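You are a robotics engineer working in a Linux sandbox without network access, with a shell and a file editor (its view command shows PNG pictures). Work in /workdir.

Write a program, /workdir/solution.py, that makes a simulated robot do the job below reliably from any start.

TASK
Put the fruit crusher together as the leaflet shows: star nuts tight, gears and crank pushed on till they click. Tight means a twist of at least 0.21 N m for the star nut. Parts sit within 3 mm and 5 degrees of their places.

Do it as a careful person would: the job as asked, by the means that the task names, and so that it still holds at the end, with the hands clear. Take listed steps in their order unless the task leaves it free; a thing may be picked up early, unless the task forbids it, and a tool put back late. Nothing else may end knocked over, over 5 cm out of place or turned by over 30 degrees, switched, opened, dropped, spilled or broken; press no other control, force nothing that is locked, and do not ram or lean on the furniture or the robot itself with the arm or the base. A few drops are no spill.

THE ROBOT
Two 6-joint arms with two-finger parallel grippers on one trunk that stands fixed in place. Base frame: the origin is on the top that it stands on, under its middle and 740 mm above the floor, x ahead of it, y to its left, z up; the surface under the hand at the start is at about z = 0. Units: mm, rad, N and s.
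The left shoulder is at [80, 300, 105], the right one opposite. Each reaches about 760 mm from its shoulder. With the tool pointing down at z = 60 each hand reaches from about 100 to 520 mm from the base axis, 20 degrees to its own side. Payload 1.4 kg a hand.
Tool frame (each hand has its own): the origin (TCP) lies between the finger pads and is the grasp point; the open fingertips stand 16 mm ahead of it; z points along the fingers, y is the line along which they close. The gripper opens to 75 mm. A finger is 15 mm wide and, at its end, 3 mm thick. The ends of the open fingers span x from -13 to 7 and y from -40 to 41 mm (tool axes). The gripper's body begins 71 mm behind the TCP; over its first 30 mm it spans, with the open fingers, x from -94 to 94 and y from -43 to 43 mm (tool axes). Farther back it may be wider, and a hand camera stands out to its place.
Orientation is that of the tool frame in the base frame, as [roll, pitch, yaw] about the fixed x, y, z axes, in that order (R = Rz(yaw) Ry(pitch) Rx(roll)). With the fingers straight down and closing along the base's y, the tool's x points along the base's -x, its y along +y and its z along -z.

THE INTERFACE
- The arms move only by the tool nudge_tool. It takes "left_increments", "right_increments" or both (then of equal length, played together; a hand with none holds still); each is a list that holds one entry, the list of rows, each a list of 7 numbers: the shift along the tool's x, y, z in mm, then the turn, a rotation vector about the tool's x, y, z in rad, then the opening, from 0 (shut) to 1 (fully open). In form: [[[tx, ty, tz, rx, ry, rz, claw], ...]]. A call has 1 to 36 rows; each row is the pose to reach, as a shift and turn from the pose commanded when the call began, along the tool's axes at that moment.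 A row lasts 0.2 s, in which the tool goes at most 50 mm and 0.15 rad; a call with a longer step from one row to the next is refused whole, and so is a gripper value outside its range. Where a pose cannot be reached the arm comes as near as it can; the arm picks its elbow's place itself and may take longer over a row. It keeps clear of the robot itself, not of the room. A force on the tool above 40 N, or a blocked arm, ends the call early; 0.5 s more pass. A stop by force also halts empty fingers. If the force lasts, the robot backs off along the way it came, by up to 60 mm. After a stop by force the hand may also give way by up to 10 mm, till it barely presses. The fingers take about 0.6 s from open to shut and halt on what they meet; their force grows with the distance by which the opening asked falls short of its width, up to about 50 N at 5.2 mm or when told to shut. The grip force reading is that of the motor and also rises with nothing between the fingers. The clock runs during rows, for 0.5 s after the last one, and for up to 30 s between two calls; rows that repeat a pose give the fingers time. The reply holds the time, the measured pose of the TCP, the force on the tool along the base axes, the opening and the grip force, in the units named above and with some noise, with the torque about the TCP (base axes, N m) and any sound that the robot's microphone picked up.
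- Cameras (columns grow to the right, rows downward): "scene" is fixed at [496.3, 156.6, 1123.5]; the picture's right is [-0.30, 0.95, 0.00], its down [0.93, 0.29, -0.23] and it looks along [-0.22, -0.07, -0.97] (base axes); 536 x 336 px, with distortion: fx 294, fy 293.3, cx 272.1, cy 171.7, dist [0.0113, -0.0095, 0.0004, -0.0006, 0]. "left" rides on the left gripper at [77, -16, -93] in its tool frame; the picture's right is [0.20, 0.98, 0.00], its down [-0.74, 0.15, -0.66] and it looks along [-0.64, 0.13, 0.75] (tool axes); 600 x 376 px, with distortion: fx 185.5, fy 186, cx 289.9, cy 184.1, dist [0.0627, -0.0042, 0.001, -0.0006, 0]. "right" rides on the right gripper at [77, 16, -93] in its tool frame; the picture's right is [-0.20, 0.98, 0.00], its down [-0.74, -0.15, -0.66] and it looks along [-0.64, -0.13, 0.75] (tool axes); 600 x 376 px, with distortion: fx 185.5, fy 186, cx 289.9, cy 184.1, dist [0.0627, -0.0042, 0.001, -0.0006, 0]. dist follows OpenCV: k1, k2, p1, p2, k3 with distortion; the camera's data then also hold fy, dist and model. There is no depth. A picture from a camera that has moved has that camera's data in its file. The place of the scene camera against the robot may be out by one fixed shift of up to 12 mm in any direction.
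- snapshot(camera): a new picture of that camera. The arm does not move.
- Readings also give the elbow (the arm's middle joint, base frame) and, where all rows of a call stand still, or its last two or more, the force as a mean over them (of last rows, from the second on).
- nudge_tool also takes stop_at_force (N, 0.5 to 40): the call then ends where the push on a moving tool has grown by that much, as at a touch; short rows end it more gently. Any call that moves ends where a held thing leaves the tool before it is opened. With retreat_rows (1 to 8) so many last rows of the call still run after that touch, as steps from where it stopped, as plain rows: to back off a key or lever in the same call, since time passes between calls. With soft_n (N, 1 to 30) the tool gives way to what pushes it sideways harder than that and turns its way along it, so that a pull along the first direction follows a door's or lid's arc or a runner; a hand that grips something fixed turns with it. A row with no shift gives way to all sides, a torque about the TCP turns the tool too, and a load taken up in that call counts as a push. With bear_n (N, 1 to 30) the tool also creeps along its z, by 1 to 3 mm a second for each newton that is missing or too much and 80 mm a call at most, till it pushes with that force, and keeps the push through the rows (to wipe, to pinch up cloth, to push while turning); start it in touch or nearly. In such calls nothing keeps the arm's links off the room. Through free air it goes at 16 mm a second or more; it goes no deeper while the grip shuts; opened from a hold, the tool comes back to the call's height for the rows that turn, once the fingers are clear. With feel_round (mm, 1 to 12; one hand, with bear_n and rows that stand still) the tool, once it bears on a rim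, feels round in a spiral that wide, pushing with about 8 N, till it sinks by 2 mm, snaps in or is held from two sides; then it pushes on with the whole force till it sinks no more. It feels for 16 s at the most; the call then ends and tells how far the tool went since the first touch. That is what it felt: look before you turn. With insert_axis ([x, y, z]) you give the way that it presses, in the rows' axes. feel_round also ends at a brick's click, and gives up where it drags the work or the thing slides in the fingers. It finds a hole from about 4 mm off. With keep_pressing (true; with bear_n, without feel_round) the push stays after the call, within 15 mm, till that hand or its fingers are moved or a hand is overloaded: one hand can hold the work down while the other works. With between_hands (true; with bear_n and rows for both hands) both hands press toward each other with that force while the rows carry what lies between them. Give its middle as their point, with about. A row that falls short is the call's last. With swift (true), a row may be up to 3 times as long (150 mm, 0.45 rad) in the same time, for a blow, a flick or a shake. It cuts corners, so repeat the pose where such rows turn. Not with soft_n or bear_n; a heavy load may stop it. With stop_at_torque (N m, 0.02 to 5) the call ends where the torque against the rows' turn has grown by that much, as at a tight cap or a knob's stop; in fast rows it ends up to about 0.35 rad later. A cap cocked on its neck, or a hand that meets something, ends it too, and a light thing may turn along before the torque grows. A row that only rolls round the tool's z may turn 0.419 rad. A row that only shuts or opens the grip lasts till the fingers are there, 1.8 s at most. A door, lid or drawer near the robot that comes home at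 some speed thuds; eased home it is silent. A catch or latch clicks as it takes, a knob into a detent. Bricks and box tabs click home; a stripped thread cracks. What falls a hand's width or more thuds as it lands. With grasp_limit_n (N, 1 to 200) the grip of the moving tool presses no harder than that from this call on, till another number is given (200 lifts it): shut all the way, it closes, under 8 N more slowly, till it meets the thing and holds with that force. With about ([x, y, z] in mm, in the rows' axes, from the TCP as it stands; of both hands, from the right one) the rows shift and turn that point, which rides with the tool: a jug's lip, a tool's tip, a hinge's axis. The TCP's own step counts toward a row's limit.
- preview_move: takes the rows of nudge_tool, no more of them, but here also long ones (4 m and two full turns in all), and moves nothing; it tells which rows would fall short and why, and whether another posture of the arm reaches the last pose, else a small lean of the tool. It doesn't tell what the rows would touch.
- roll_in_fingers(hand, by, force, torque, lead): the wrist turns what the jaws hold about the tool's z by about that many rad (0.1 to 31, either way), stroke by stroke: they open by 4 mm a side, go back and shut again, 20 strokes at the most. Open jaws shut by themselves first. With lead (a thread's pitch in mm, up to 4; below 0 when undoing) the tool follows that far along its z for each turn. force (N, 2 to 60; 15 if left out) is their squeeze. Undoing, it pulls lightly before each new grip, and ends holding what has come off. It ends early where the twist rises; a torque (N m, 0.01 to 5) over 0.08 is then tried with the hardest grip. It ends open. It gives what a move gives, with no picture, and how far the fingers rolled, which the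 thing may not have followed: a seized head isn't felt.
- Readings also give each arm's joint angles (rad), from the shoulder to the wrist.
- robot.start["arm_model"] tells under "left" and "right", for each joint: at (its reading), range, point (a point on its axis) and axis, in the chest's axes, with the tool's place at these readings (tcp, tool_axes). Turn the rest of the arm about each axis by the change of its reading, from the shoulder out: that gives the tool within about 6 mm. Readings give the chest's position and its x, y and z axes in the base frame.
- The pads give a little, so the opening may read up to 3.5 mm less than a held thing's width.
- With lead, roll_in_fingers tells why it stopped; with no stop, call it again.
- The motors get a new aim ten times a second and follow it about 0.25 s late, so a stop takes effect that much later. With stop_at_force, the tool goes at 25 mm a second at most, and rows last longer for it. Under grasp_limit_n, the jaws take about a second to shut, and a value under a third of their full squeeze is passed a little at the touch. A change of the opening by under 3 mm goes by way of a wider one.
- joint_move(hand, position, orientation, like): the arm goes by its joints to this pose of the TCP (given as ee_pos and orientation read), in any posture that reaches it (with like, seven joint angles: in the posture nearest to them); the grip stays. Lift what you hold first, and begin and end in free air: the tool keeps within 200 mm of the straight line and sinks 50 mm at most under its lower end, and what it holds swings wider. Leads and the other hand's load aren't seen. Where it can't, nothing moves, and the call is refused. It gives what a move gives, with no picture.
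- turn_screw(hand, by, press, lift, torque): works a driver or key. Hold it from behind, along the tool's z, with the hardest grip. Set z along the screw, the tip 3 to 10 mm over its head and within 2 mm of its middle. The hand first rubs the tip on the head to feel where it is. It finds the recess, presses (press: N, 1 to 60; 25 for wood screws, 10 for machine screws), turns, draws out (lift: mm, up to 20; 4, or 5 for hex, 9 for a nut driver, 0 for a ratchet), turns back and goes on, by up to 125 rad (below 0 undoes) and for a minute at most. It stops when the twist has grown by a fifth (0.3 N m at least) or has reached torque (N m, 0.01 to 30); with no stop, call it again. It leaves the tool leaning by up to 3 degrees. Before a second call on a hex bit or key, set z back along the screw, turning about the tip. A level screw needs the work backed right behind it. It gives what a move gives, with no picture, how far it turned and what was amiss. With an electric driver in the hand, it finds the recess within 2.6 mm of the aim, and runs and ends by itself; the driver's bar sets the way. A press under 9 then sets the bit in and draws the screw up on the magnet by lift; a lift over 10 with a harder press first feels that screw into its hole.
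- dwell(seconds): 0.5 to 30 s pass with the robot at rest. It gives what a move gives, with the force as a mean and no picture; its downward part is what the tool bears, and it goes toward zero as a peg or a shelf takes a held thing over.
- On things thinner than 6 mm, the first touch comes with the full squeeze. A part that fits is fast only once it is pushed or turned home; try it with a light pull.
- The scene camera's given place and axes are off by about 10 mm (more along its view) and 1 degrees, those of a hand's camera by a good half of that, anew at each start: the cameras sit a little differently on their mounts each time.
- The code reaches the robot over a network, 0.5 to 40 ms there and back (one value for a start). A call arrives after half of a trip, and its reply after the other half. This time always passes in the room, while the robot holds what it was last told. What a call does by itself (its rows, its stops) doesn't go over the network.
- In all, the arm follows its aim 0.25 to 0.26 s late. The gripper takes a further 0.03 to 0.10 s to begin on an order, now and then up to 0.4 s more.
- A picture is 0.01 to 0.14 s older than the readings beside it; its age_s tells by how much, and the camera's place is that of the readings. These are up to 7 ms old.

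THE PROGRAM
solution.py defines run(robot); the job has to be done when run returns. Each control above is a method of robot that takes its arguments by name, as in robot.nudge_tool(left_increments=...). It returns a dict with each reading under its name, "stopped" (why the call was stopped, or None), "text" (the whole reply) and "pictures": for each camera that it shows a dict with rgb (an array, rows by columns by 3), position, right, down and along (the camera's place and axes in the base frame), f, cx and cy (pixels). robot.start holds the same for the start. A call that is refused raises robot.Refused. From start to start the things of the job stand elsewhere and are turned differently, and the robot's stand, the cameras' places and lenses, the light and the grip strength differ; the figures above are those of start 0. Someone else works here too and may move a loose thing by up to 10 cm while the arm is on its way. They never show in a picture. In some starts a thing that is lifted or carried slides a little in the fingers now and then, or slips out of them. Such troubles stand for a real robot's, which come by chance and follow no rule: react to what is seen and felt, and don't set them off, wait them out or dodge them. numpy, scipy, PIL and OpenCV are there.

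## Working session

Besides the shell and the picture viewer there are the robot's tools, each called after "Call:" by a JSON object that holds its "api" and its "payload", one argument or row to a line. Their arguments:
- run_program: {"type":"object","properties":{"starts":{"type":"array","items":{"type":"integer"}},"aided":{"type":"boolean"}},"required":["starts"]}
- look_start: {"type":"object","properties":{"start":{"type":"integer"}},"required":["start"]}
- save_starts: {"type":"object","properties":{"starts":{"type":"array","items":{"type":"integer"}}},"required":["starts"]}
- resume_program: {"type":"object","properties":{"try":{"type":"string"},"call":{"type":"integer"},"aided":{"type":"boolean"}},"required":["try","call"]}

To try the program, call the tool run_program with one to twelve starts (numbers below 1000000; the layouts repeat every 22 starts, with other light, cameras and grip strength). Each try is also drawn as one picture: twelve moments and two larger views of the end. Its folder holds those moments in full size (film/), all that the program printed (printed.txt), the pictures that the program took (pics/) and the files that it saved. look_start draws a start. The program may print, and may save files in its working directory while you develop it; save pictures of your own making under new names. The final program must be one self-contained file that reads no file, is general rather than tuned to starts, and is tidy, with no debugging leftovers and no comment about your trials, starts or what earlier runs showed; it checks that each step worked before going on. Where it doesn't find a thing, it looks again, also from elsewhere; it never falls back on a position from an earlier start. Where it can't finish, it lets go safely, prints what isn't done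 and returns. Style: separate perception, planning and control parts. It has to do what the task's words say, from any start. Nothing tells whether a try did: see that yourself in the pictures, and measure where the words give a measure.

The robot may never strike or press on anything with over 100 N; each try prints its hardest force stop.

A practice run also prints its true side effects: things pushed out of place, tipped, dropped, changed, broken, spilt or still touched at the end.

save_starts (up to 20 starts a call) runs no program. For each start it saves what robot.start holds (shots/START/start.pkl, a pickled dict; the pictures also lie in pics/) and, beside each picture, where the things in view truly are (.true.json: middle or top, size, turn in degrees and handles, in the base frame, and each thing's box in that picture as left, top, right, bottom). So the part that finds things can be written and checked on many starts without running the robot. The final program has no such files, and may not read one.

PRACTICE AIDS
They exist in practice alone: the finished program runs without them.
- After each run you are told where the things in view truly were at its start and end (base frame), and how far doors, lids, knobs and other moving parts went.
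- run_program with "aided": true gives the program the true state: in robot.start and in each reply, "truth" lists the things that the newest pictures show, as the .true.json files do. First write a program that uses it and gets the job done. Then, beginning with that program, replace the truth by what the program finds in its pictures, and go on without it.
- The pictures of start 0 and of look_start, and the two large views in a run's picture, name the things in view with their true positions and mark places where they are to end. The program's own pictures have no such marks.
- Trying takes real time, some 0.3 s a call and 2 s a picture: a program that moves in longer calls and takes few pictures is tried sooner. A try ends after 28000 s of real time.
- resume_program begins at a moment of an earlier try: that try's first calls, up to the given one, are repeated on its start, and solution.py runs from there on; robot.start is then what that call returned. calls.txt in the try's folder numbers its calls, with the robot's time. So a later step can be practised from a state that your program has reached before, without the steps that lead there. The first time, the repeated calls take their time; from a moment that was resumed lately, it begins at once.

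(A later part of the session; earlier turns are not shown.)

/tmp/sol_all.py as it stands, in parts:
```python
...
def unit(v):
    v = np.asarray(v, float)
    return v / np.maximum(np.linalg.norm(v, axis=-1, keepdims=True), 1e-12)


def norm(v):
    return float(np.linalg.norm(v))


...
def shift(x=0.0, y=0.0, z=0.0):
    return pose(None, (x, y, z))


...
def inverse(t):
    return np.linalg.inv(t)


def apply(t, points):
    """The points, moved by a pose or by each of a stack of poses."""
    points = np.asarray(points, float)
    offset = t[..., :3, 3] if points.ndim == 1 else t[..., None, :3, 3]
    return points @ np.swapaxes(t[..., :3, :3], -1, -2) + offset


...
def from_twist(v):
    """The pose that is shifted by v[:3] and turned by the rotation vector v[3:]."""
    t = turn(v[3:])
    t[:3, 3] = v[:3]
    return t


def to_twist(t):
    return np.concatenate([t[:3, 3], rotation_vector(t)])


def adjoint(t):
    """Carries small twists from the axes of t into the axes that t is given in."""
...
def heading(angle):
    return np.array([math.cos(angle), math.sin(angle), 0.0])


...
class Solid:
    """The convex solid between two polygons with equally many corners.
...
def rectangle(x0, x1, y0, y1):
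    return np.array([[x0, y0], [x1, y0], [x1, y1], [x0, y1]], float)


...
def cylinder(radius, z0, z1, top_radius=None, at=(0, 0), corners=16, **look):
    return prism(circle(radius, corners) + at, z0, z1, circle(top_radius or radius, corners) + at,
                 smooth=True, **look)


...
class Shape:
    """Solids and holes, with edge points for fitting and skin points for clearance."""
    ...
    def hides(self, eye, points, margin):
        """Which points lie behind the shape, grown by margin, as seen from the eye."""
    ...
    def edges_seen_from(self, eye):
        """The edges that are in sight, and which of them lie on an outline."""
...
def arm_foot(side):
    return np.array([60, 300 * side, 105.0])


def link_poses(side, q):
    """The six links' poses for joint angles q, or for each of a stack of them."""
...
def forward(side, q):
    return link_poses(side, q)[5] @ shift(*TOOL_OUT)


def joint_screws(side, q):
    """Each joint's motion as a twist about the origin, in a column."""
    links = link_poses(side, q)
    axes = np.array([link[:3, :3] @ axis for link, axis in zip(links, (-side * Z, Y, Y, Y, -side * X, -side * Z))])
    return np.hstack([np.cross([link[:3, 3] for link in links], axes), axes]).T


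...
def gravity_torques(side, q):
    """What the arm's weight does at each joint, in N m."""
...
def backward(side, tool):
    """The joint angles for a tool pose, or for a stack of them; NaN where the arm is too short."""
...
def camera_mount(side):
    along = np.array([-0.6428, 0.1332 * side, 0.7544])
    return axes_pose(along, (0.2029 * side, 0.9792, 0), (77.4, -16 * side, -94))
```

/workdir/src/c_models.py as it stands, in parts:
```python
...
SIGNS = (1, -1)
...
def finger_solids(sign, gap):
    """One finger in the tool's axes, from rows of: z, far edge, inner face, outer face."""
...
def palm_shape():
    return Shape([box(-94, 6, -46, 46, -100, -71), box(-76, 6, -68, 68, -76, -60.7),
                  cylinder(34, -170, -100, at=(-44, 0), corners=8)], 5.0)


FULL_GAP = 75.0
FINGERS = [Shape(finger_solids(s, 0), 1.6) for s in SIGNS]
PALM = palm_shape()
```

```bash
cd /workdir; python - <<'E'
s=open('src/c_models.py').read()
s=s.replace('''FULL_GAP = 75.0
FINGERS = [Shape(finger_solids(s, 0), 1.6) for s in SIGNS]
PALM = palm_shape()
''','''def camera_shape(side):
    stalk = Solid([(-12, y, z) for y, z in rectangle(-5, 5, -120, -110)],
                  [(80, y - 16 * side, z) for y, z in rectangle(-5, 5, -113, -103)])
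    return Shape([stalk, cylinder(21, -122, -80, at=(85, -17 * side), corners=8)], 4.0)


FULL_GAP = 75.0
FINGERS = [Shape(finger_solids(s, 0), 1.6) for s in SIGNS]
PALM = palm_shape()
LINK_SHAPES = {1: Shape([box(-38, 38, -45, 45, -35, 300)], 20.0), 2: Shape([box(-95, -15, -38, 38, 0, 280)], 20.0),
               3: Shape([box(-80, 35, -38, 38, 10, 110)], 20.0)}
''')
open('src/c_models.py','w').write(s)
E
cat > src/e_belief.py <<'E'
# ======================================================================
# Belief: one Kalman filter over the robot's errors and the things' poses
# ======================================================================

def spread(millimetres, degrees):
    """The covariance of a twist, from standard deviations along and about the three axes."""
    return np.diag(np.r_[np.broadcast_to(millimetres, 3), np.broadcast_to(degrees, 3) * DEG] ** 2)


def in_axes_of(t, covariance):
    """Re-expresses the covariance of a twist in the axes of t, about the same point."""
    a = adjoint(pose(t[:3, :3].T))
    return a @ covariance @ a.T


class Belief:
    def __init__(self):
        self.covariance, self.unknowns = np.zeros((0, 0)), []

    def add(self, unknown, covariance):
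        unknown.index = slice(len(self.covariance), len(self.covariance) + 6)
        self.unknowns.append(unknown)
        self.covariance = np.pad(self.covariance, (0, 6))
        self.loosen(unknown, covariance)

    def loosen(self, unknown, covariance, keep=1.0):
        """Keeps that share of the unknown's error and adds a new error to it."""
        self.covariance[unknown.index] *= keep
        self.covariance[:, unknown.index] *= keep
        self.covariance[unknown.index, unknown.index] += covariance

    def covariance_of(self, jacobian):
        return jacobian @ self.covariance @ jacobian.T

    def fuse(self, jacobian, information, twist):
        """Takes in that jacobian @ errors was measured as twist, with this information."""
        shared = self.covariance @ jacobian.T
        gain = shared @ np.linalg.solve(np.eye(6) + information @ jacobian @ shared, information)
        self.covariance -= gain @ shared.T
        self.covariance = (self.covariance + self.covariance.T) / 2
        correction = gain @ twist
        for unknown in self.unknowns:
            unknown.correct(correction[unknown.index])


class Offsets:
    """One error for each joint of an arm."""

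    def __init__(self, belief, deviations):
        self.values = np.zeros(6)
        belief.add(self, np.diag(np.square(deviations)))

    def correct(self, change):
        self.values = self.values + change


class Body:
    """A pose on a parent (None is the room), known up to a small twist in its own axes."""

    def __init__(self, belief, parent, local, covariance):
        self.belief, self.parent, self.local = belief, parent, local
        belief.add(self, covariance)

    @property
    def pose(self):
        return self.parent.pose @ self.local if self.parent else self.local

    def correct(self, change):
        self.local = self.local @ from_twist(change)

    def jacobian(self):
        """How the body moves in the room with each of the belief's errors."""
        jacobian = self.parent.jacobian() if self.parent else np.zeros((6, len(self.belief.covariance)))
        jacobian[:, self.index] += adjoint(self.pose)
        return jacobian

    def jacobian_from(self, other):
        """How the body moves against another one, in its own axes."""
        return adjoint(inverse(self.pose)) @ (self.jacobian() - other.jacobian())

    def put(self, parent, room_pose, covariance):
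        """Forgets the earlier pose."""
        self.parent, self.local = parent, inverse(parent.pose) @ room_pose if parent else room_pose
        self.belief.loosen(self, covariance, keep=0.0)


class Linkage:
    """Where an arm truly is, from the angles that its motors read."""

    SAG = np.array([0, 0.9, 1.0, 6.5, 22, 0]) * 1e-3
    PLAY = np.array([2.8, 0.5, 0.4, 0.4, 1.0, 1.3]) * 1e-3
    WOBBLE = np.array([1.5, 1.2, 1.2, 2.0, 2.0, 2.0]) * 1e-3

    def __init__(self, belief, chest, side):
        self.belief, self.side = belief, side
        self.foot = Body(belief, chest, inverse(chest.local) @ shift(*arm_foot(side)), spread(1.2, 0.15))
        self.offsets = Offsets(belief, np.array([12, 14, 14, 35, 28, 30]) * 1e-3)
        self.wobble = Offsets(belief, self.WOBBLE)
        self.motors, self.bend = None, np.zeros(6)
        self.tool = Body(belief, self, shift(0.5, 0, 1.5), spread(0.8, 0.15))
        self.camera = Body(belief, self.tool, camera_mount(side), spread((4, 4, 6.5), 0.5))

    def read(self, motors, direction):
        """New motor angles; direction is the way each joint is being pulled, from -1 to 1."""
        if self.motors is not None:
            travel = np.abs(motors - self.motors).max()
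            keep = math.exp(-travel / 0.5) * (0.95 if travel > 0.003 else 1.0)
            self.wobble.values = self.wobble.values * keep
            self.belief.loosen(self.wobble, np.diag(self.WOBBLE ** 2) * (1 - keep ** 2), keep)
        self.motors = motors
        self.bend = self.SAG * gravity_torques(self.side, motors) - self.PLAY * direction

    @property
    def errors(self):
        return self.offsets.values + self.wobble.values + self.bend

    @property
    def base(self):
        return self.foot.pose @ shift(*-arm_foot(self.side))

    @property
    def pose(self):
        return self.base @ forward(self.side, self.motors + self.errors)

    def jacobian(self):
        jacobian = self.foot.jacobian()
        screws = adjoint(self.base) @ joint_screws(self.side, self.motors + self.errors)
        jacobian[:, self.offsets.index] += screws
        jacobian[:, self.wobble.index] += screws
        return jacobian

    def links_at(self, motors):
        base = self.base
        return [base @ link for link in link_poses(self.side, motors + self.errors)]

    def tool_at(self, motors):
        return self.base @ forward(self.side, motors + self.errors) @ self.tool.local

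    def motors_for(self, tool):
        return backward(self.side, inverse(self.base) @ tool @ inverse(self.tool.local)) - self.errors


E
cat > src/f_pictures.py <<'E'
# ======================================================================
# Perception I: pictures, and fitting a shape's edges to a picture
# ======================================================================

def soft_step(x):
    return 1 / (1 + np.exp(-np.clip(x, -20, 20)))


def tint_likeness(colours, board_colour, tint):
    """How much each colour looks like the tint, from 0 to 1, in the light that falls on the board."""
    logs = np.log((np.maximum(colours, 0) + 4) / (board_colour + 4).astype(np.float32))
    light, red, blue = logs[..., 1], logs[..., 0] - logs[..., 1], logs[..., 2] - logs[..., 1]
    if tint == "brass":
        return soft_step((0.5 * red - blue - 0.38) / 0.07)
    if tint == "red":
        return soft_step((red + 0.5 * blue - 0.33) / 0.06)
    green = soft_step((-red - 0.35 * blue - 0.14) / 0.035)
    if tint == "green":
        return green
    if tint == "black":
        dark = soft_step((-light - 1.0 + 1.5 * np.clip(blue - red, 0, 0.35)) / 0.12)
        return dark * (1 - green) * soft_step((0.3 - red) / 0.05) * soft_step((blue + 0.4) / 0.07)
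    neutral = soft_step((blue - red - 0.18) / 0.04) * (1 - green)
    return neutral * soft_step((light + (0.65 if tint == "white" else 1.2)) / 0.13)


class Picture:
    """An image with its lens; pose is the camera's, and covers are the robot's parts in its axes."""

    def __init__(self, shot, camera):
        self.image = cv2.GaussianBlur(shot["rgb"].astype(np.float32), (0, 0), 0.6)
        self.size = np.array(self.image.shape[1::-1])
        self.focal = np.array([shot["f"], shot.get("fy", shot["f"])])
        self.centre = np.array([shot["cx"], shot["cy"]])
        self.distortion = np.array(shot.get("dist", np.zeros(5)))
        self.camera, self.pose, self.covers, self.board_colour = camera, camera.pose, [], None

    def project(self, points):
        """The pixels of points that are given in the camera's axes."""
        depth = np.maximum(points[..., 2], 1e-3)
        x, y = points[..., 0] / depth, points[..., 1] / depth
        k1, k2, p1, p2, _ = self.distortion
        r2 = np.minimum(x * x + y * y, 6)
        gain = 1 + k1 * r2 + k2 * r2 * r2
        return np.stack([x * gain + 2 * p1 * x * y + p2 * (r2 + 2 * x * x),
                         y * gain + p1 * (r2 + 2 * y * y) + 2 * p2 * x * y], -1) * self.focal + self.centre

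    def in_sight(self, points, covers, margin=1.0):
        """Which of the points, given in the camera's axes, are in the image and behind no cover."""
        pixels = self.project(points)
        seen = (points[:, 2] > 20) & (pixels > 3).all(1) & (pixels < self.size - 4).all(1)
        for shape, placed in covers:
            if seen.any():
                back = inverse(placed)
                seen[seen] = ~shape.hides(back[:3, 3], apply(back, points[seen]), margin)
        return seen

    def colours(self, pixels):
        """The colours at a two-dimensional array of pixels."""
        return cv2.remap(self.image, pixels.astype(np.float32), None, cv2.INTER_CUBIC, borderMode=cv2.BORDER_REPLICATE)

    def likeness(self, colours, tint):
        return tint_likeness(colours, self.board_colour, tint)


class Contour:
    """The edges that a shape would show in a picture, and how they move with a twist of the shape."""

    def __init__(self, picture, shape, placed, covers, most=350):
        eye = inverse(placed)[:3, 3]
        edges, outline = shape.edges_seen_from(eye)
        seen = picture.in_sight(apply(placed, edges.points), covers)
        self.share = edges.lengths[seen].sum() / max(edges.lengths.sum(), 1e-6)
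        stride = max(int(math.ceil(seen.sum() / most)), 1)
        index = np.flatnonzero(seen)[::stride]
        self.picture, self.edges, outline = picture, edges[index], outline[index]
        self.outward = unit(self.edges.normals.sum(1))
        self.move_to(placed)
        rays = self.edges.points - eye
        beside = unit(np.cross(rays, self.edges.directions))
        beside *= np.sign((beside * self.outward).sum(1))[:, None]
        passing = rays + beside * np.linalg.norm(rays, axis=1, keepdims=True) * 2 / picture.focal[0]
        self.rim = outline & (self.edges.tints > 0) & ~shape.hides(eye, eye + 3 * passing, 0.0)
        self.outward = np.where(outline[:, None], beside, self.outward)
        self.move_to(placed)
        self.length = stride * self.lengths.sum()
        self.weights = np.minimum(stride * self.lengths, 6) * self.edges.crispness * np.where(outline, 1, 0.6)

    def move_to(self, placed):
        points = self.edges.points
        self.pixels = self.picture.project(apply(placed, points))
        shifted = self.picture.project(apply(placed, points + 0.05 * np.eye(3)[:, None]))
        by_shift = np.moveaxis(shifted - self.pixels, 0, -1) / 0.05
        self.jacobian = np.concatenate([by_shift, np.cross(points[:, None], by_shift)], -1)
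        along = np.einsum("nij,nj->ni", by_shift, self.edges.directions)
        self.lengths = np.linalg.norm(along, axis=1) * self.edges.lengths
        normals = unit(np.c_[-along[:, 1], along[:, 0]])
        self.normals = normals * np.where(np.einsum("ni,nij,nj->n", normals, by_shift, self.outward) < 0, -1, 1)[:, None]
        self.slopes = np.einsum("ni,nij->nj", self.normals, self.jacobian)

    def likeness(self, colours):
        """For colours that are sampled across each edge, how much they look like its tint."""
        result = np.zeros(colours.shape[:2], np.float32)
        for tint in set(self.edges.tints[self.rim]):
            rows = self.rim & (self.edges.tints == tint)
            result[rows] = self.picture.likeness(colours[rows], TINTS[tint])
        return result

    def nearest_edges(self, reach):
        """For each point the way to the likeliest edge along its normal, that edge's clarity, and the tint's fall."""
        steps = np.arange(-math.ceil(2 * reach) - 2.5, math.ceil(2 * reach) + 2.6, 0.5)
        across = self.pixels[:, None] + self.normals[:, None] * steps[:, None]
        along = np.c_[self.normals[:, 1], -self.normals[:, 0]][:, None]
        colours = sum(self.picture.colours(across + k * along) for k in (-1, 0, 1)) / 3
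        slope = np.linalg.norm(colours[:, 2:] - colours[:, :-2], axis=2)[:, 1:-1]
        likeness = self.likeness(colours)
        fall = likeness[:, :-6] - likeness[:, 6:]
        before, here, after, steps = slope[:, :-2], slope[:, 1:-1], slope[:, 2:], steps[3:-3]
        appeal = np.sqrt(here) * np.exp(-0.5 * (steps / (1.5 * reach)) ** 2) * (1 + 1.5 * np.clip(fall, -0.4, 1))
        appeal[(here < before) | (here <= after) | (here < 2.5)] = 0
        rows, best = np.arange(len(appeal)), appeal.argmax(1)
        a, b, c = before[rows, best], here[rows, best], after[rows, best]
        found = appeal[rows, best] > 0
        ways = np.where(found, steps[best] + 0.25 * (a - c) / np.minimum(a - 2 * b + c, -1e-6), 0)
        return ways, found * b / (b + 6), fall[:, len(steps) // 2]

    def search(self, covariance, rng):
        """The twist, within the covariance, that lays the edges best on the picture."""
        pick = rng.permutation(len(self.pixels))[:130]
        pixels, jacobian, normals, rim = self.pixels[pick], self.jacobian[pick], self.normals[pick], self.rim[pick]
        weights, tints = (self.weights[pick] / self.weights[pick].sum()).astype(np.float32), self.edges.tints[pick]
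        wander = self.wander(covariance)
        low = np.maximum(pixels.min(0) - 3 * wander - 8, 0).astype(int)
        high = np.minimum(pixels.max(0) + 3 * wander + 8, self.picture.size).astype(int)
        crop = self.picture.image[low[1]:high[1], low[0]:high[0]]
        dx, dy = (cv2.Sobel(crop, cv2.CV_32F, *order, scale=1 / 8) for order in ((1, 0), (0, 1)))
        xx, xy, yy = (cv2.transform(product, np.ones((1, 3))) for product in (dx * dx, dx * dy, dy * dy))
        layers = [np.sqrt(np.maximum(c * c * xx + 2 * c * s * xy + s * s * yy, 0))
                  for c, s, _ in (map(float, heading(k * PI / 6)) for k in range(6))]
        layers = [layer / (layer + 10) for layer in layers]
        present = sorted(set(tints[rim]))
        layers += [self.picture.likeness(crop, TINTS[tint]) for tint in present]
        edge_layer = np.round(np.arctan2(normals[:, 1], normals[:, 0]) / (PI / 6)).astype(int) % 6
        tint_layer = 6 + np.searchsorted(present, tints[rim])
        prior = np.linalg.inv(covariance)
        mean, scatter = np.zeros(6), covariance
        for blur in np.geomspace(np.clip(wander / 2.5, 1, 4), 0.7, 3 if wander < 4 else 6):
            maps = np.stack([cv2.GaussianBlur(layer, (0, 0), blur) for layer in layers])

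            def read(layer, at):
                at = np.clip(at, 0, (high - low - 1).astype(np.float32)).astype(np.int32)
                return maps[layer, at[..., 1], at[..., 0]]

            twists = rng.multivariate_normal(mean, scatter, 400 if wander < 4 else 900, method="cholesky")
            twists[0] = mean
            at = (twists @ jacobian.reshape(-1, 6).T).reshape(len(twists), -1, 2) + (pixels - low + 0.5)
            at, step = at.astype(np.float32), ((0.8 + 0.6 * blur) * normals[rim]).astype(np.float32)
            scores = read(edge_layer, at) @ weights - 0.002 * ((twists @ prior) * twists).sum(1)
            scores += 0.7 * (read(tint_layer, at[:, rim] - step) - read(tint_layer, at[:, rim] + step)) @ weights[rim]
            elite = twists[np.argsort(-scores)[:25]]
            mean, scatter = elite[:6].mean(0), 1.3 * np.cov(elite.T) + 1e-4 * covariance
        return mean

    def wander(self, covariance):
        """By how many pixels the edges may be off."""
        return math.sqrt(np.percentile(((self.slopes @ covariance) * self.slopes).sum(1), 85))


@dataclass
class Sighting:
    """A shape's pose in a camera's axes, with what the picture tells about it and how well it fits."""
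    placed: np.ndarray
    information: np.ndarray = field(default_factory=lambda: np.zeros((6, 6)))
    pull: np.ndarray = field(default_factory=lambda: np.zeros(6))
    edges: float = 0.0
    tint: float = 0.0
    share: float = 0.0
    length: float = 0.0

    @property
    def score(self):
        return (self.edges + self.tint) / 2


def measure_edges(contour, reach):
    """The ways to the picture's edges, and the weight of each in a least-squares fit."""
    ways, clarity, _ = contour.nearest_edges(reach)
    return ways, clarity * contour.weights / (6 * (0.25 * reach + 0.1) ** 2)


def robust(weights, residuals, reach):
    return weights / (1 + (residuals / (0.7 * reach)) ** 2) ** 2


def judge(contour, placed):
    """The sighting of a shape at the pose that its contour is in."""
    ways, clarity, fall = contour.nearest_edges(0.7)
    weights = robust(clarity * contour.weights / (6 * 0.28 ** 2), ways, 0.7)
    hits = np.minimum(1.6 * clarity, 1) * np.exp(-0.5 * (ways / 0.6) ** 2)
    edges = np.average(hits, weights=contour.weights)
    rim = contour.rim & (contour.weights > 0)
    tint = np.average(fall[rim], weights=contour.weights[rim]) if rim.sum() > 4 else edges
    return Sighting(placed, (contour.slopes.T * weights) @ contour.slopes, contour.slopes.T @ (weights * ways),
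                    edges, tint, contour.share, contour.length)


def fit_shape(picture, shape, expected, covariance, covers, rng):
    """Finds the shape near its expected pose in the camera's axes; covariance is that of a twist of it."""
    contour = Contour(picture, shape, expected, covers)
    if len(contour.pixels) < 12:
        return Sighting(expected, share=contour.share)
    placed, prior = expected, np.linalg.inv(covariance)
    if contour.wander(covariance) > 1.0:
        placed = expected @ from_twist(contour.search(covariance, rng))
        contour = Contour(picture, shape, placed, covers)
    for count, reach in enumerate((2.0, 1.5, 1.0, 0.8, 0.7)):
        if len(contour.pixels) < 12:
            return Sighting(expected, share=contour.share)
        ways, weights = measure_edges(contour, reach)
        strayed, step = to_twist(inverse(expected) @ placed), np.zeros(6)
        for _ in range(4):
            weighted = contour.slopes.T * robust(weights, ways - contour.slopes @ step, reach)
            step = np.linalg.solve(weighted @ contour.slopes + prior, weighted @ ways - prior @ strayed)
        placed = placed @ from_twist(step)
        if count == 1:
            contour = Contour(picture, shape, placed, covers)
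        else:
            contour.move_to(placed)
    return judge(contour, placed)


E
```

```text
(no output)
```

```bash
cd /workdir; ls; ls src dev; wc -l src/*.py
```

```text
dev
out
pics
runs
shots
solution.py
src
start0
dev:
crops.py
ex1.py
ex2.py
ex3.py
ex4.py
f1.py
f2.py
f3.py
f4.py
f5.py
f6.py
f7.py
g1.py
g2.py
g3.py
g4.py
g5.py
g6.py
g7.py
h1.py
kin.py
leaf.py
load.py
mock0.py
mont.py
old_solids.py
sheet.py
survey_lib.py
tri.py
vis0.py
z.py

src:
a_geometry.py
b_solids.py
c_models.py
d_kinematics.py
e_belief.py
f_pictures.py
  150 src/a_geometry.py
  183 src/b_solids.py
  124 src/c_models.py
   88 src/d_kinematics.py
  142 src/e_belief.py
  231 src/f_pictures.py
  918 total
```

```bash
cd /workdir; cat src/a_geometry.py src/b_solids.py
```

```text
"""Assembles the fruit crusher: dish, bearings, rollers, hopper, star nuts, gears, crank."""
import functools
import itertools
import math
from dataclasses import dataclass, field

import cv2
import numpy as np
from scipy.spatial.transform import Rotation

cv2.setNumThreads(1)

# ======================================================================
# Geometry: poses are 4 x 4 matrices, lengths are mm, angles are rad
# ======================================================================

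X, Y, Z = np.eye(3)
PI = math.pi
DEG = PI / 180


def unit(v):
    v = np.asarray(v, float)
    return v / np.maximum(np.linalg.norm(v, axis=-1, keepdims=True), 1e-12)


def norm(v):
    return float(np.linalg.norm(v))


def wrap(angle, period=2 * PI):
    return (angle + period / 2) % period - period / 2


def pose(rotation=None, position=(0, 0, 0)):
    t = np.eye(4)
    if rotation is not None:
        t[:3, :3] = rotation
    t[:3, 3] = position
    return t


def shift(x=0.0, y=0.0, z=0.0):
    return pose(None, (x, y, z))


def turn(vector):
    return pose(cv2.Rodrigues(np.asarray(vector, float))[0])


def turn_about(axis, angles):
    """Turns about axis number 0, 1 or 2: one pose for each of the angles."""
    i, j = (axis + 1) % 3, (axis + 2) % 3
    t = np.zeros(np.shape(angles) + (4, 4))
    t[..., axis, axis] = t[..., 3, 3] = 1
    t[..., i, i] = t[..., j, j] = np.cos(angles)
    t[..., j, i] = np.sin(angles)
    t[..., i, j] = -t[..., j, i]
    return t


rot_x, rot_y, rot_z = (functools.partial(turn_about, axis) for axis in range(3))


def inverse(t):
    return np.linalg.inv(t)


def apply(t, points):
    """The points, moved by a pose or by each of a stack of poses."""
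    points = np.asarray(points, float)
    offset = t[..., :3, 3] if points.ndim == 1 else t[..., None, :3, 3]
    return points @ np.swapaxes(t[..., :3, :3], -1, -2) + offset


def rotation_vector(t):
    r = t[:3, :3]
    v = np.array([r[2, 1] - r[1, 2], r[0, 2] - r[2, 0], r[1, 0] - r[0, 1]]) / 2
    sine, cosine = math.sqrt(v @ v), (r[0, 0] + r[1, 1] + r[2, 2] - 1) / 2
    if cosine < -0.9:
        return Rotation.from_matrix(r).as_rotvec()
    return v * (math.atan2(sine, cosine) / sine if sine > 1e-9 else 1.0)


def from_twist(v):
    """The pose that is shifted by v[:3] and turned by the rotation vector v[3:]."""
    t = turn(v[3:])
    t[:3, 3] = v[:3]
    return t


def to_twist(t):
    return np.concatenate([t[:3, 3], rotation_vector(t)])


def adjoint(t):
    """Carries small twists from the axes of t into the axes that t is given in."""
    r, (x, y, z) = t[:3, :3], t[:3, 3]
    a = np.zeros((6, 6))
    a[:3, :3] = a[3:, 3:] = r
    a[:3, 3:] = np.array([[0, -z, y], [z, 0, -x], [-y, x, 0]]) @ r
    return a


def difference(a, b):
    """Distance and angle between two poses."""
    v = to_twist(inverse(a) @ b)
    return norm(v[:3]), norm(v[3:])


def between(a, b, fraction):
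    return a @ from_twist(to_twist(inverse(a) @ b) * fraction)


def moved(t, offset):
    """The pose t (or a stack of them), shifted along the axes that it is given in."""
    t = t.copy()
    t[..., :3, 3] += offset
    return t


def turned(t, vector, about):
    """The pose t, turned by a rotation vector about a point."""
    return shift(*about) @ turn(vector) @ shift(*-np.asarray(about)) @ t


def axes_pose(z, x, position=(0, 0, 0)):
    """The pose with this z axis whose x axis is nearest to x."""
    z = unit(z)
    x = unit(np.asarray(x, float) - z * np.dot(x, z))
    return pose(np.column_stack([x, np.cross(z, x), z]), position)


def heading(angle):
    return np.array([math.cos(angle), math.sin(angle), 0.0])


def yaw_of(v):
    return math.atan2(v[1], v[0])


def angle_between(a, b):
    return math.acos(np.clip(unit(a) @ unit(b), -1, 1))


def turn_onto(a, b):
    """The shortest rotation vector that takes direction a to direction b."""
    return unit(np.cross(a, b)) * angle_between(a, b)


# ======================================================================
# Shapes: every thing is a union of convex solids
# ======================================================================

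class Solid:
    """The convex solid between two polygons with equally many corners.

    A smooth one shows no edges along its side; crispness weighs its edges in a fit.
    """

    def __init__(self, first, second, tint=None, smooth=False, crispness=1.0):
        a, b, n = np.array(first, float), np.array(second, float), len(first)
        self.first, self.second, self.tint, self.crispness = a, b, tint, crispness
        self.corners = np.vstack([a, b])
        a_next, b_next = np.roll(a, -1, 0), np.roll(b, -1, 0)
        normals = unit(np.vstack([np.cross(b_next - a, b - a_next),
                                  np.cross(a - a[0], a_next - a[0]).sum(0),
                                  np.cross(b - b[0], b_next - b[0]).sum(0)]))
        middles = np.vstack([(a + a_next + b + b_next) / 4, a.mean(0), b.mean(0)])
        self.normals = normals * np.sign(((middles - self.corners.mean(0)) * normals).sum(1))[:, None]
        self.offsets = (self.normals * middles).sum(1)
        side = np.arange(n)
        self.starts, self.ends = np.vstack([a, b, a]), np.vstack([a_next, b_next, b])
        self.faces = np.vstack([np.c_[side, side * 0 + n], np.c_[side, side * 0 + n + 1], np.c_[side, side - 1] % n])
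        self.sharp = np.r_[np.ones(2 * n, bool), np.full(n, not smooth)]

    def skin(self, spacing):
        """Points all over the surface, no farther apart than spacing."""
        def patch(p, q, r, s):
            u = np.linspace(0, 1, int(max(norm(q - p), norm(s - r)) / spacing) + 2)[:, None, None]
            v = np.linspace(0, 1, int(max(norm(r - p), norm(s - q)) / spacing) + 2)[:, None]
            return ((p + u * (q - p)) * (1 - v) + (r + u * (s - r)) * v).reshape(-1, 3)

        a, b = self.first, self.second
        sides = [patch(a[i - 1], a[i], b[i - 1], b[i]) for i in range(len(a))]
        caps = [patch(c[i], c[i + 1], c[-1 - i], c[-2 - i]) for c in (a, b) for i in range((len(a) - 1) // 2)]
        return np.vstack(sides + caps)


def prism(outline, z0, z1, top=None, **look):
    top = outline if top is None else top
    return Solid(np.c_[outline, np.full(len(outline), z0)], np.c_[top, np.full(len(top), z1)], **look)


def rectangle(x0, x1, y0, y1):
    return np.array([[x0, y0], [x1, y0], [x1, y1], [x0, y1]], float)


def rounded(half_x, half_y, radius):
    return np.array([np.array([sx * (half_x - radius), sy * (half_y - radius)]) + radius * heading(a)[:2]
                     for k, (sx, sy) in enumerate(((1, 1), (-1, 1), (-1, -1), (1, -1)))
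                     for a in (k + np.array([0, 0.5, 1])) * PI / 2])


def box(x0, x1, y0, y1, z0, z1, **look):
    return prism(rectangle(x0, x1, y0, y1), z0, z1, **look)


def circle(radius, corners):
    a = np.arange(corners) * 2 * PI / corners
    return 2 * radius / (1 + math.cos(PI / corners)) * np.c_[np.cos(a), np.sin(a)]


def cylinder(radius, z0, z1, top_radius=None, at=(0, 0), corners=16, **look):
    return prism(circle(radius, corners) + at, z0, z1, circle(top_radius or radius, corners) + at,
                 smooth=True, **look)


def walls(inner, outer, z0, z1, inner_top=None, outer_top=None, **look):
    """The solids that fill the space between two closed outlines."""
    inner_top = inner if inner_top is None else inner_top
    outer_top = outer if outer_top is None else outer_top
    return [prism([inner[i - 1], inner[i], outer[i], outer[i - 1]], z0, z1,
                  [inner_top[i - 1], inner_top[i], outer_top[i], outer_top[i - 1]], **look)
            for i in range(len(inner))]


@dataclass
class Edges:
    """Points along edges, with the normals of the two faces that meet at each."""
    points: np.ndarray
    directions: np.ndarray
    normals: np.ndarray
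    lengths: np.ndarray
    sharp: np.ndarray
    crispness: np.ndarray
    tints: np.ndarray

    def __getitem__(self, which):
        return Edges(*(values[which] for values in vars(self).values()))

    @staticmethod
    def joined(parts):
        return Edges(*(np.concatenate(values) for values in zip(*(vars(p).values() for p in parts))))

    @staticmethod
    def of_solid(solid, spacing):
        spans = solid.ends - solid.starts
        lengths = np.linalg.norm(spans, axis=1)
        counts = np.maximum(np.round(lengths / spacing), 1).astype(int)
        edge = np.repeat(np.arange(len(spans)), counts)
        fraction = np.concatenate([(np.arange(n) + 0.5) / n for n in counts])
        return Edges(solid.starts[edge] + fraction[:, None] * spans[edge], unit(spans)[edge],
                     solid.normals[solid.faces][edge], (lengths / counts)[edge], solid.sharp[edge],
                     np.full(len(edge), solid.crispness), np.full(len(edge), TINTS.index(solid.tint)))

    @staticmethod
    def of_hole(x, y, z, radius, facing):
        """The rim of a hole in a face that looks along +z or -z."""
        a = np.arange(16) * PI / 8
        return Edges(np.c_[x + radius * np.cos(a), y + radius * np.sin(a), np.full(16, z)],
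                     np.c_[-np.sin(a), np.cos(a), 0 * a], np.tile(facing * Z, (16, 2, 1)),
                     np.full(16, radius * PI / 8), np.ones(16, bool), np.ones(16), np.zeros(16, int))


TINTS = [None, "green", "brass", "white", "black", "red", "grey"]


class Shape:
    """Solids and holes, with edge points for fitting and skin points for clearance."""

    def __init__(self, solids, spacing, holes=()):
        self.solids, self.spacing, self.holes = solids, spacing, holes
        self.corners = np.vstack([s.corners for s in solids])
        self.low, self.high = self.corners.min(0), self.corners.max(0)
        self.middle = (self.low + self.high) / 2
        self.radius = np.linalg.norm(self.corners - self.middle, axis=1).max()
        self.planes = [np.array([np.c_[s.normals, -s.offsets] for s in solids if len(s.normals) == n], np.float32)
                       for n in sorted({len(s.normals) for s in solids})]

    def _distances(self, points):
        """For each solid, a lower bound of each point's distance to it; below zero inside."""
        columns = np.vstack([points.T, np.ones(len(points))]).astype(np.float32)
        return np.vstack([(planes.reshape(-1, 4) @ columns).reshape(*planes.shape[:2], -1).max(1)
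                          for planes in self.planes])

    def outside_by(self, points):
        return self._distances(points).min(0)

    def edges(self):
        """All edges but those that are buried, or are only a seam in a flat face."""
        edges = Edges.joined([Edges.of_solid(s, self.spacing) for s in self.solids])
        first, across = edges.normals[:, 0], np.cross(edges.directions, edges.normals[:, 0])
        filled = sum(self.outside_by(edges.points + 0.2 * (math.cos(a) * first + math.sin(a) * across)) < 1e-3
                     for a in (np.arange(16) + 0.5) * PI / 8)
        alone = (self._distances(edges.points) < 0.05).sum(0) == 1
        creases = edges[(filled < 15) & (alone | (np.abs(filled - 8) > 1))]
        return Edges.joined([creases] + [Edges.of_hole(*hole) for hole in self.holes])

    def skin(self):
        spacing = 3 * self.spacing
        points = np.vstack([self.corners] + [s.skin(spacing) for s in self.solids])
        points = points[self.outside_by(points) > -0.1]
        return points[np.unique(np.floor(points / (0.7 * spacing)), axis=0, return_index=True)[1]]

    def hides(self, eye, points, margin):
        """Which points lie behind the shape, grown by margin, as seen from the eye."""
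        rays = points - eye
        along = np.clip(rays @ (self.middle - eye) / (rays * rays).sum(1), 0, 1)
        near = np.linalg.norm(eye + along[:, None] * rays - self.middle, axis=1) < self.radius + 2 * abs(margin)
        if near.any():
            columns, hit = rays[near].T.astype(np.float32), False
            for planes in self.planes:
                rate = (planes[..., :3].reshape(-1, 3) @ columns).reshape(*planes.shape[:2], -1) + np.float32(1e-7)
                crossing = (margin - planes @ np.append(eye, 1)).astype(np.float32)[..., None] / rate
                enters = np.where(rate < 0, crossing, 0).max(1)
                leaves = np.where(rate > 0, crossing, 1).min(1)
                hit = hit | (np.maximum(enters, 0) < np.minimum(leaves, 1)).any(0)
            near[near] = hit
        return near

    def edges_seen_from(self, eye):
        """The edges that are in sight, and which of them lie on an outline."""
        edges = self.edges
        facing = np.einsum("nkj,nj->nk", edges.normals, eye - edges.points) > 0
        outline = facing[:, 0] != facing[:, 1]
        index = np.flatnonzero(outline | (edges.sharp & facing[:, 0]))
        index = index[~self.hides(eye, edges.points[index], -0.08)]
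        return edges[index], outline[index]
```

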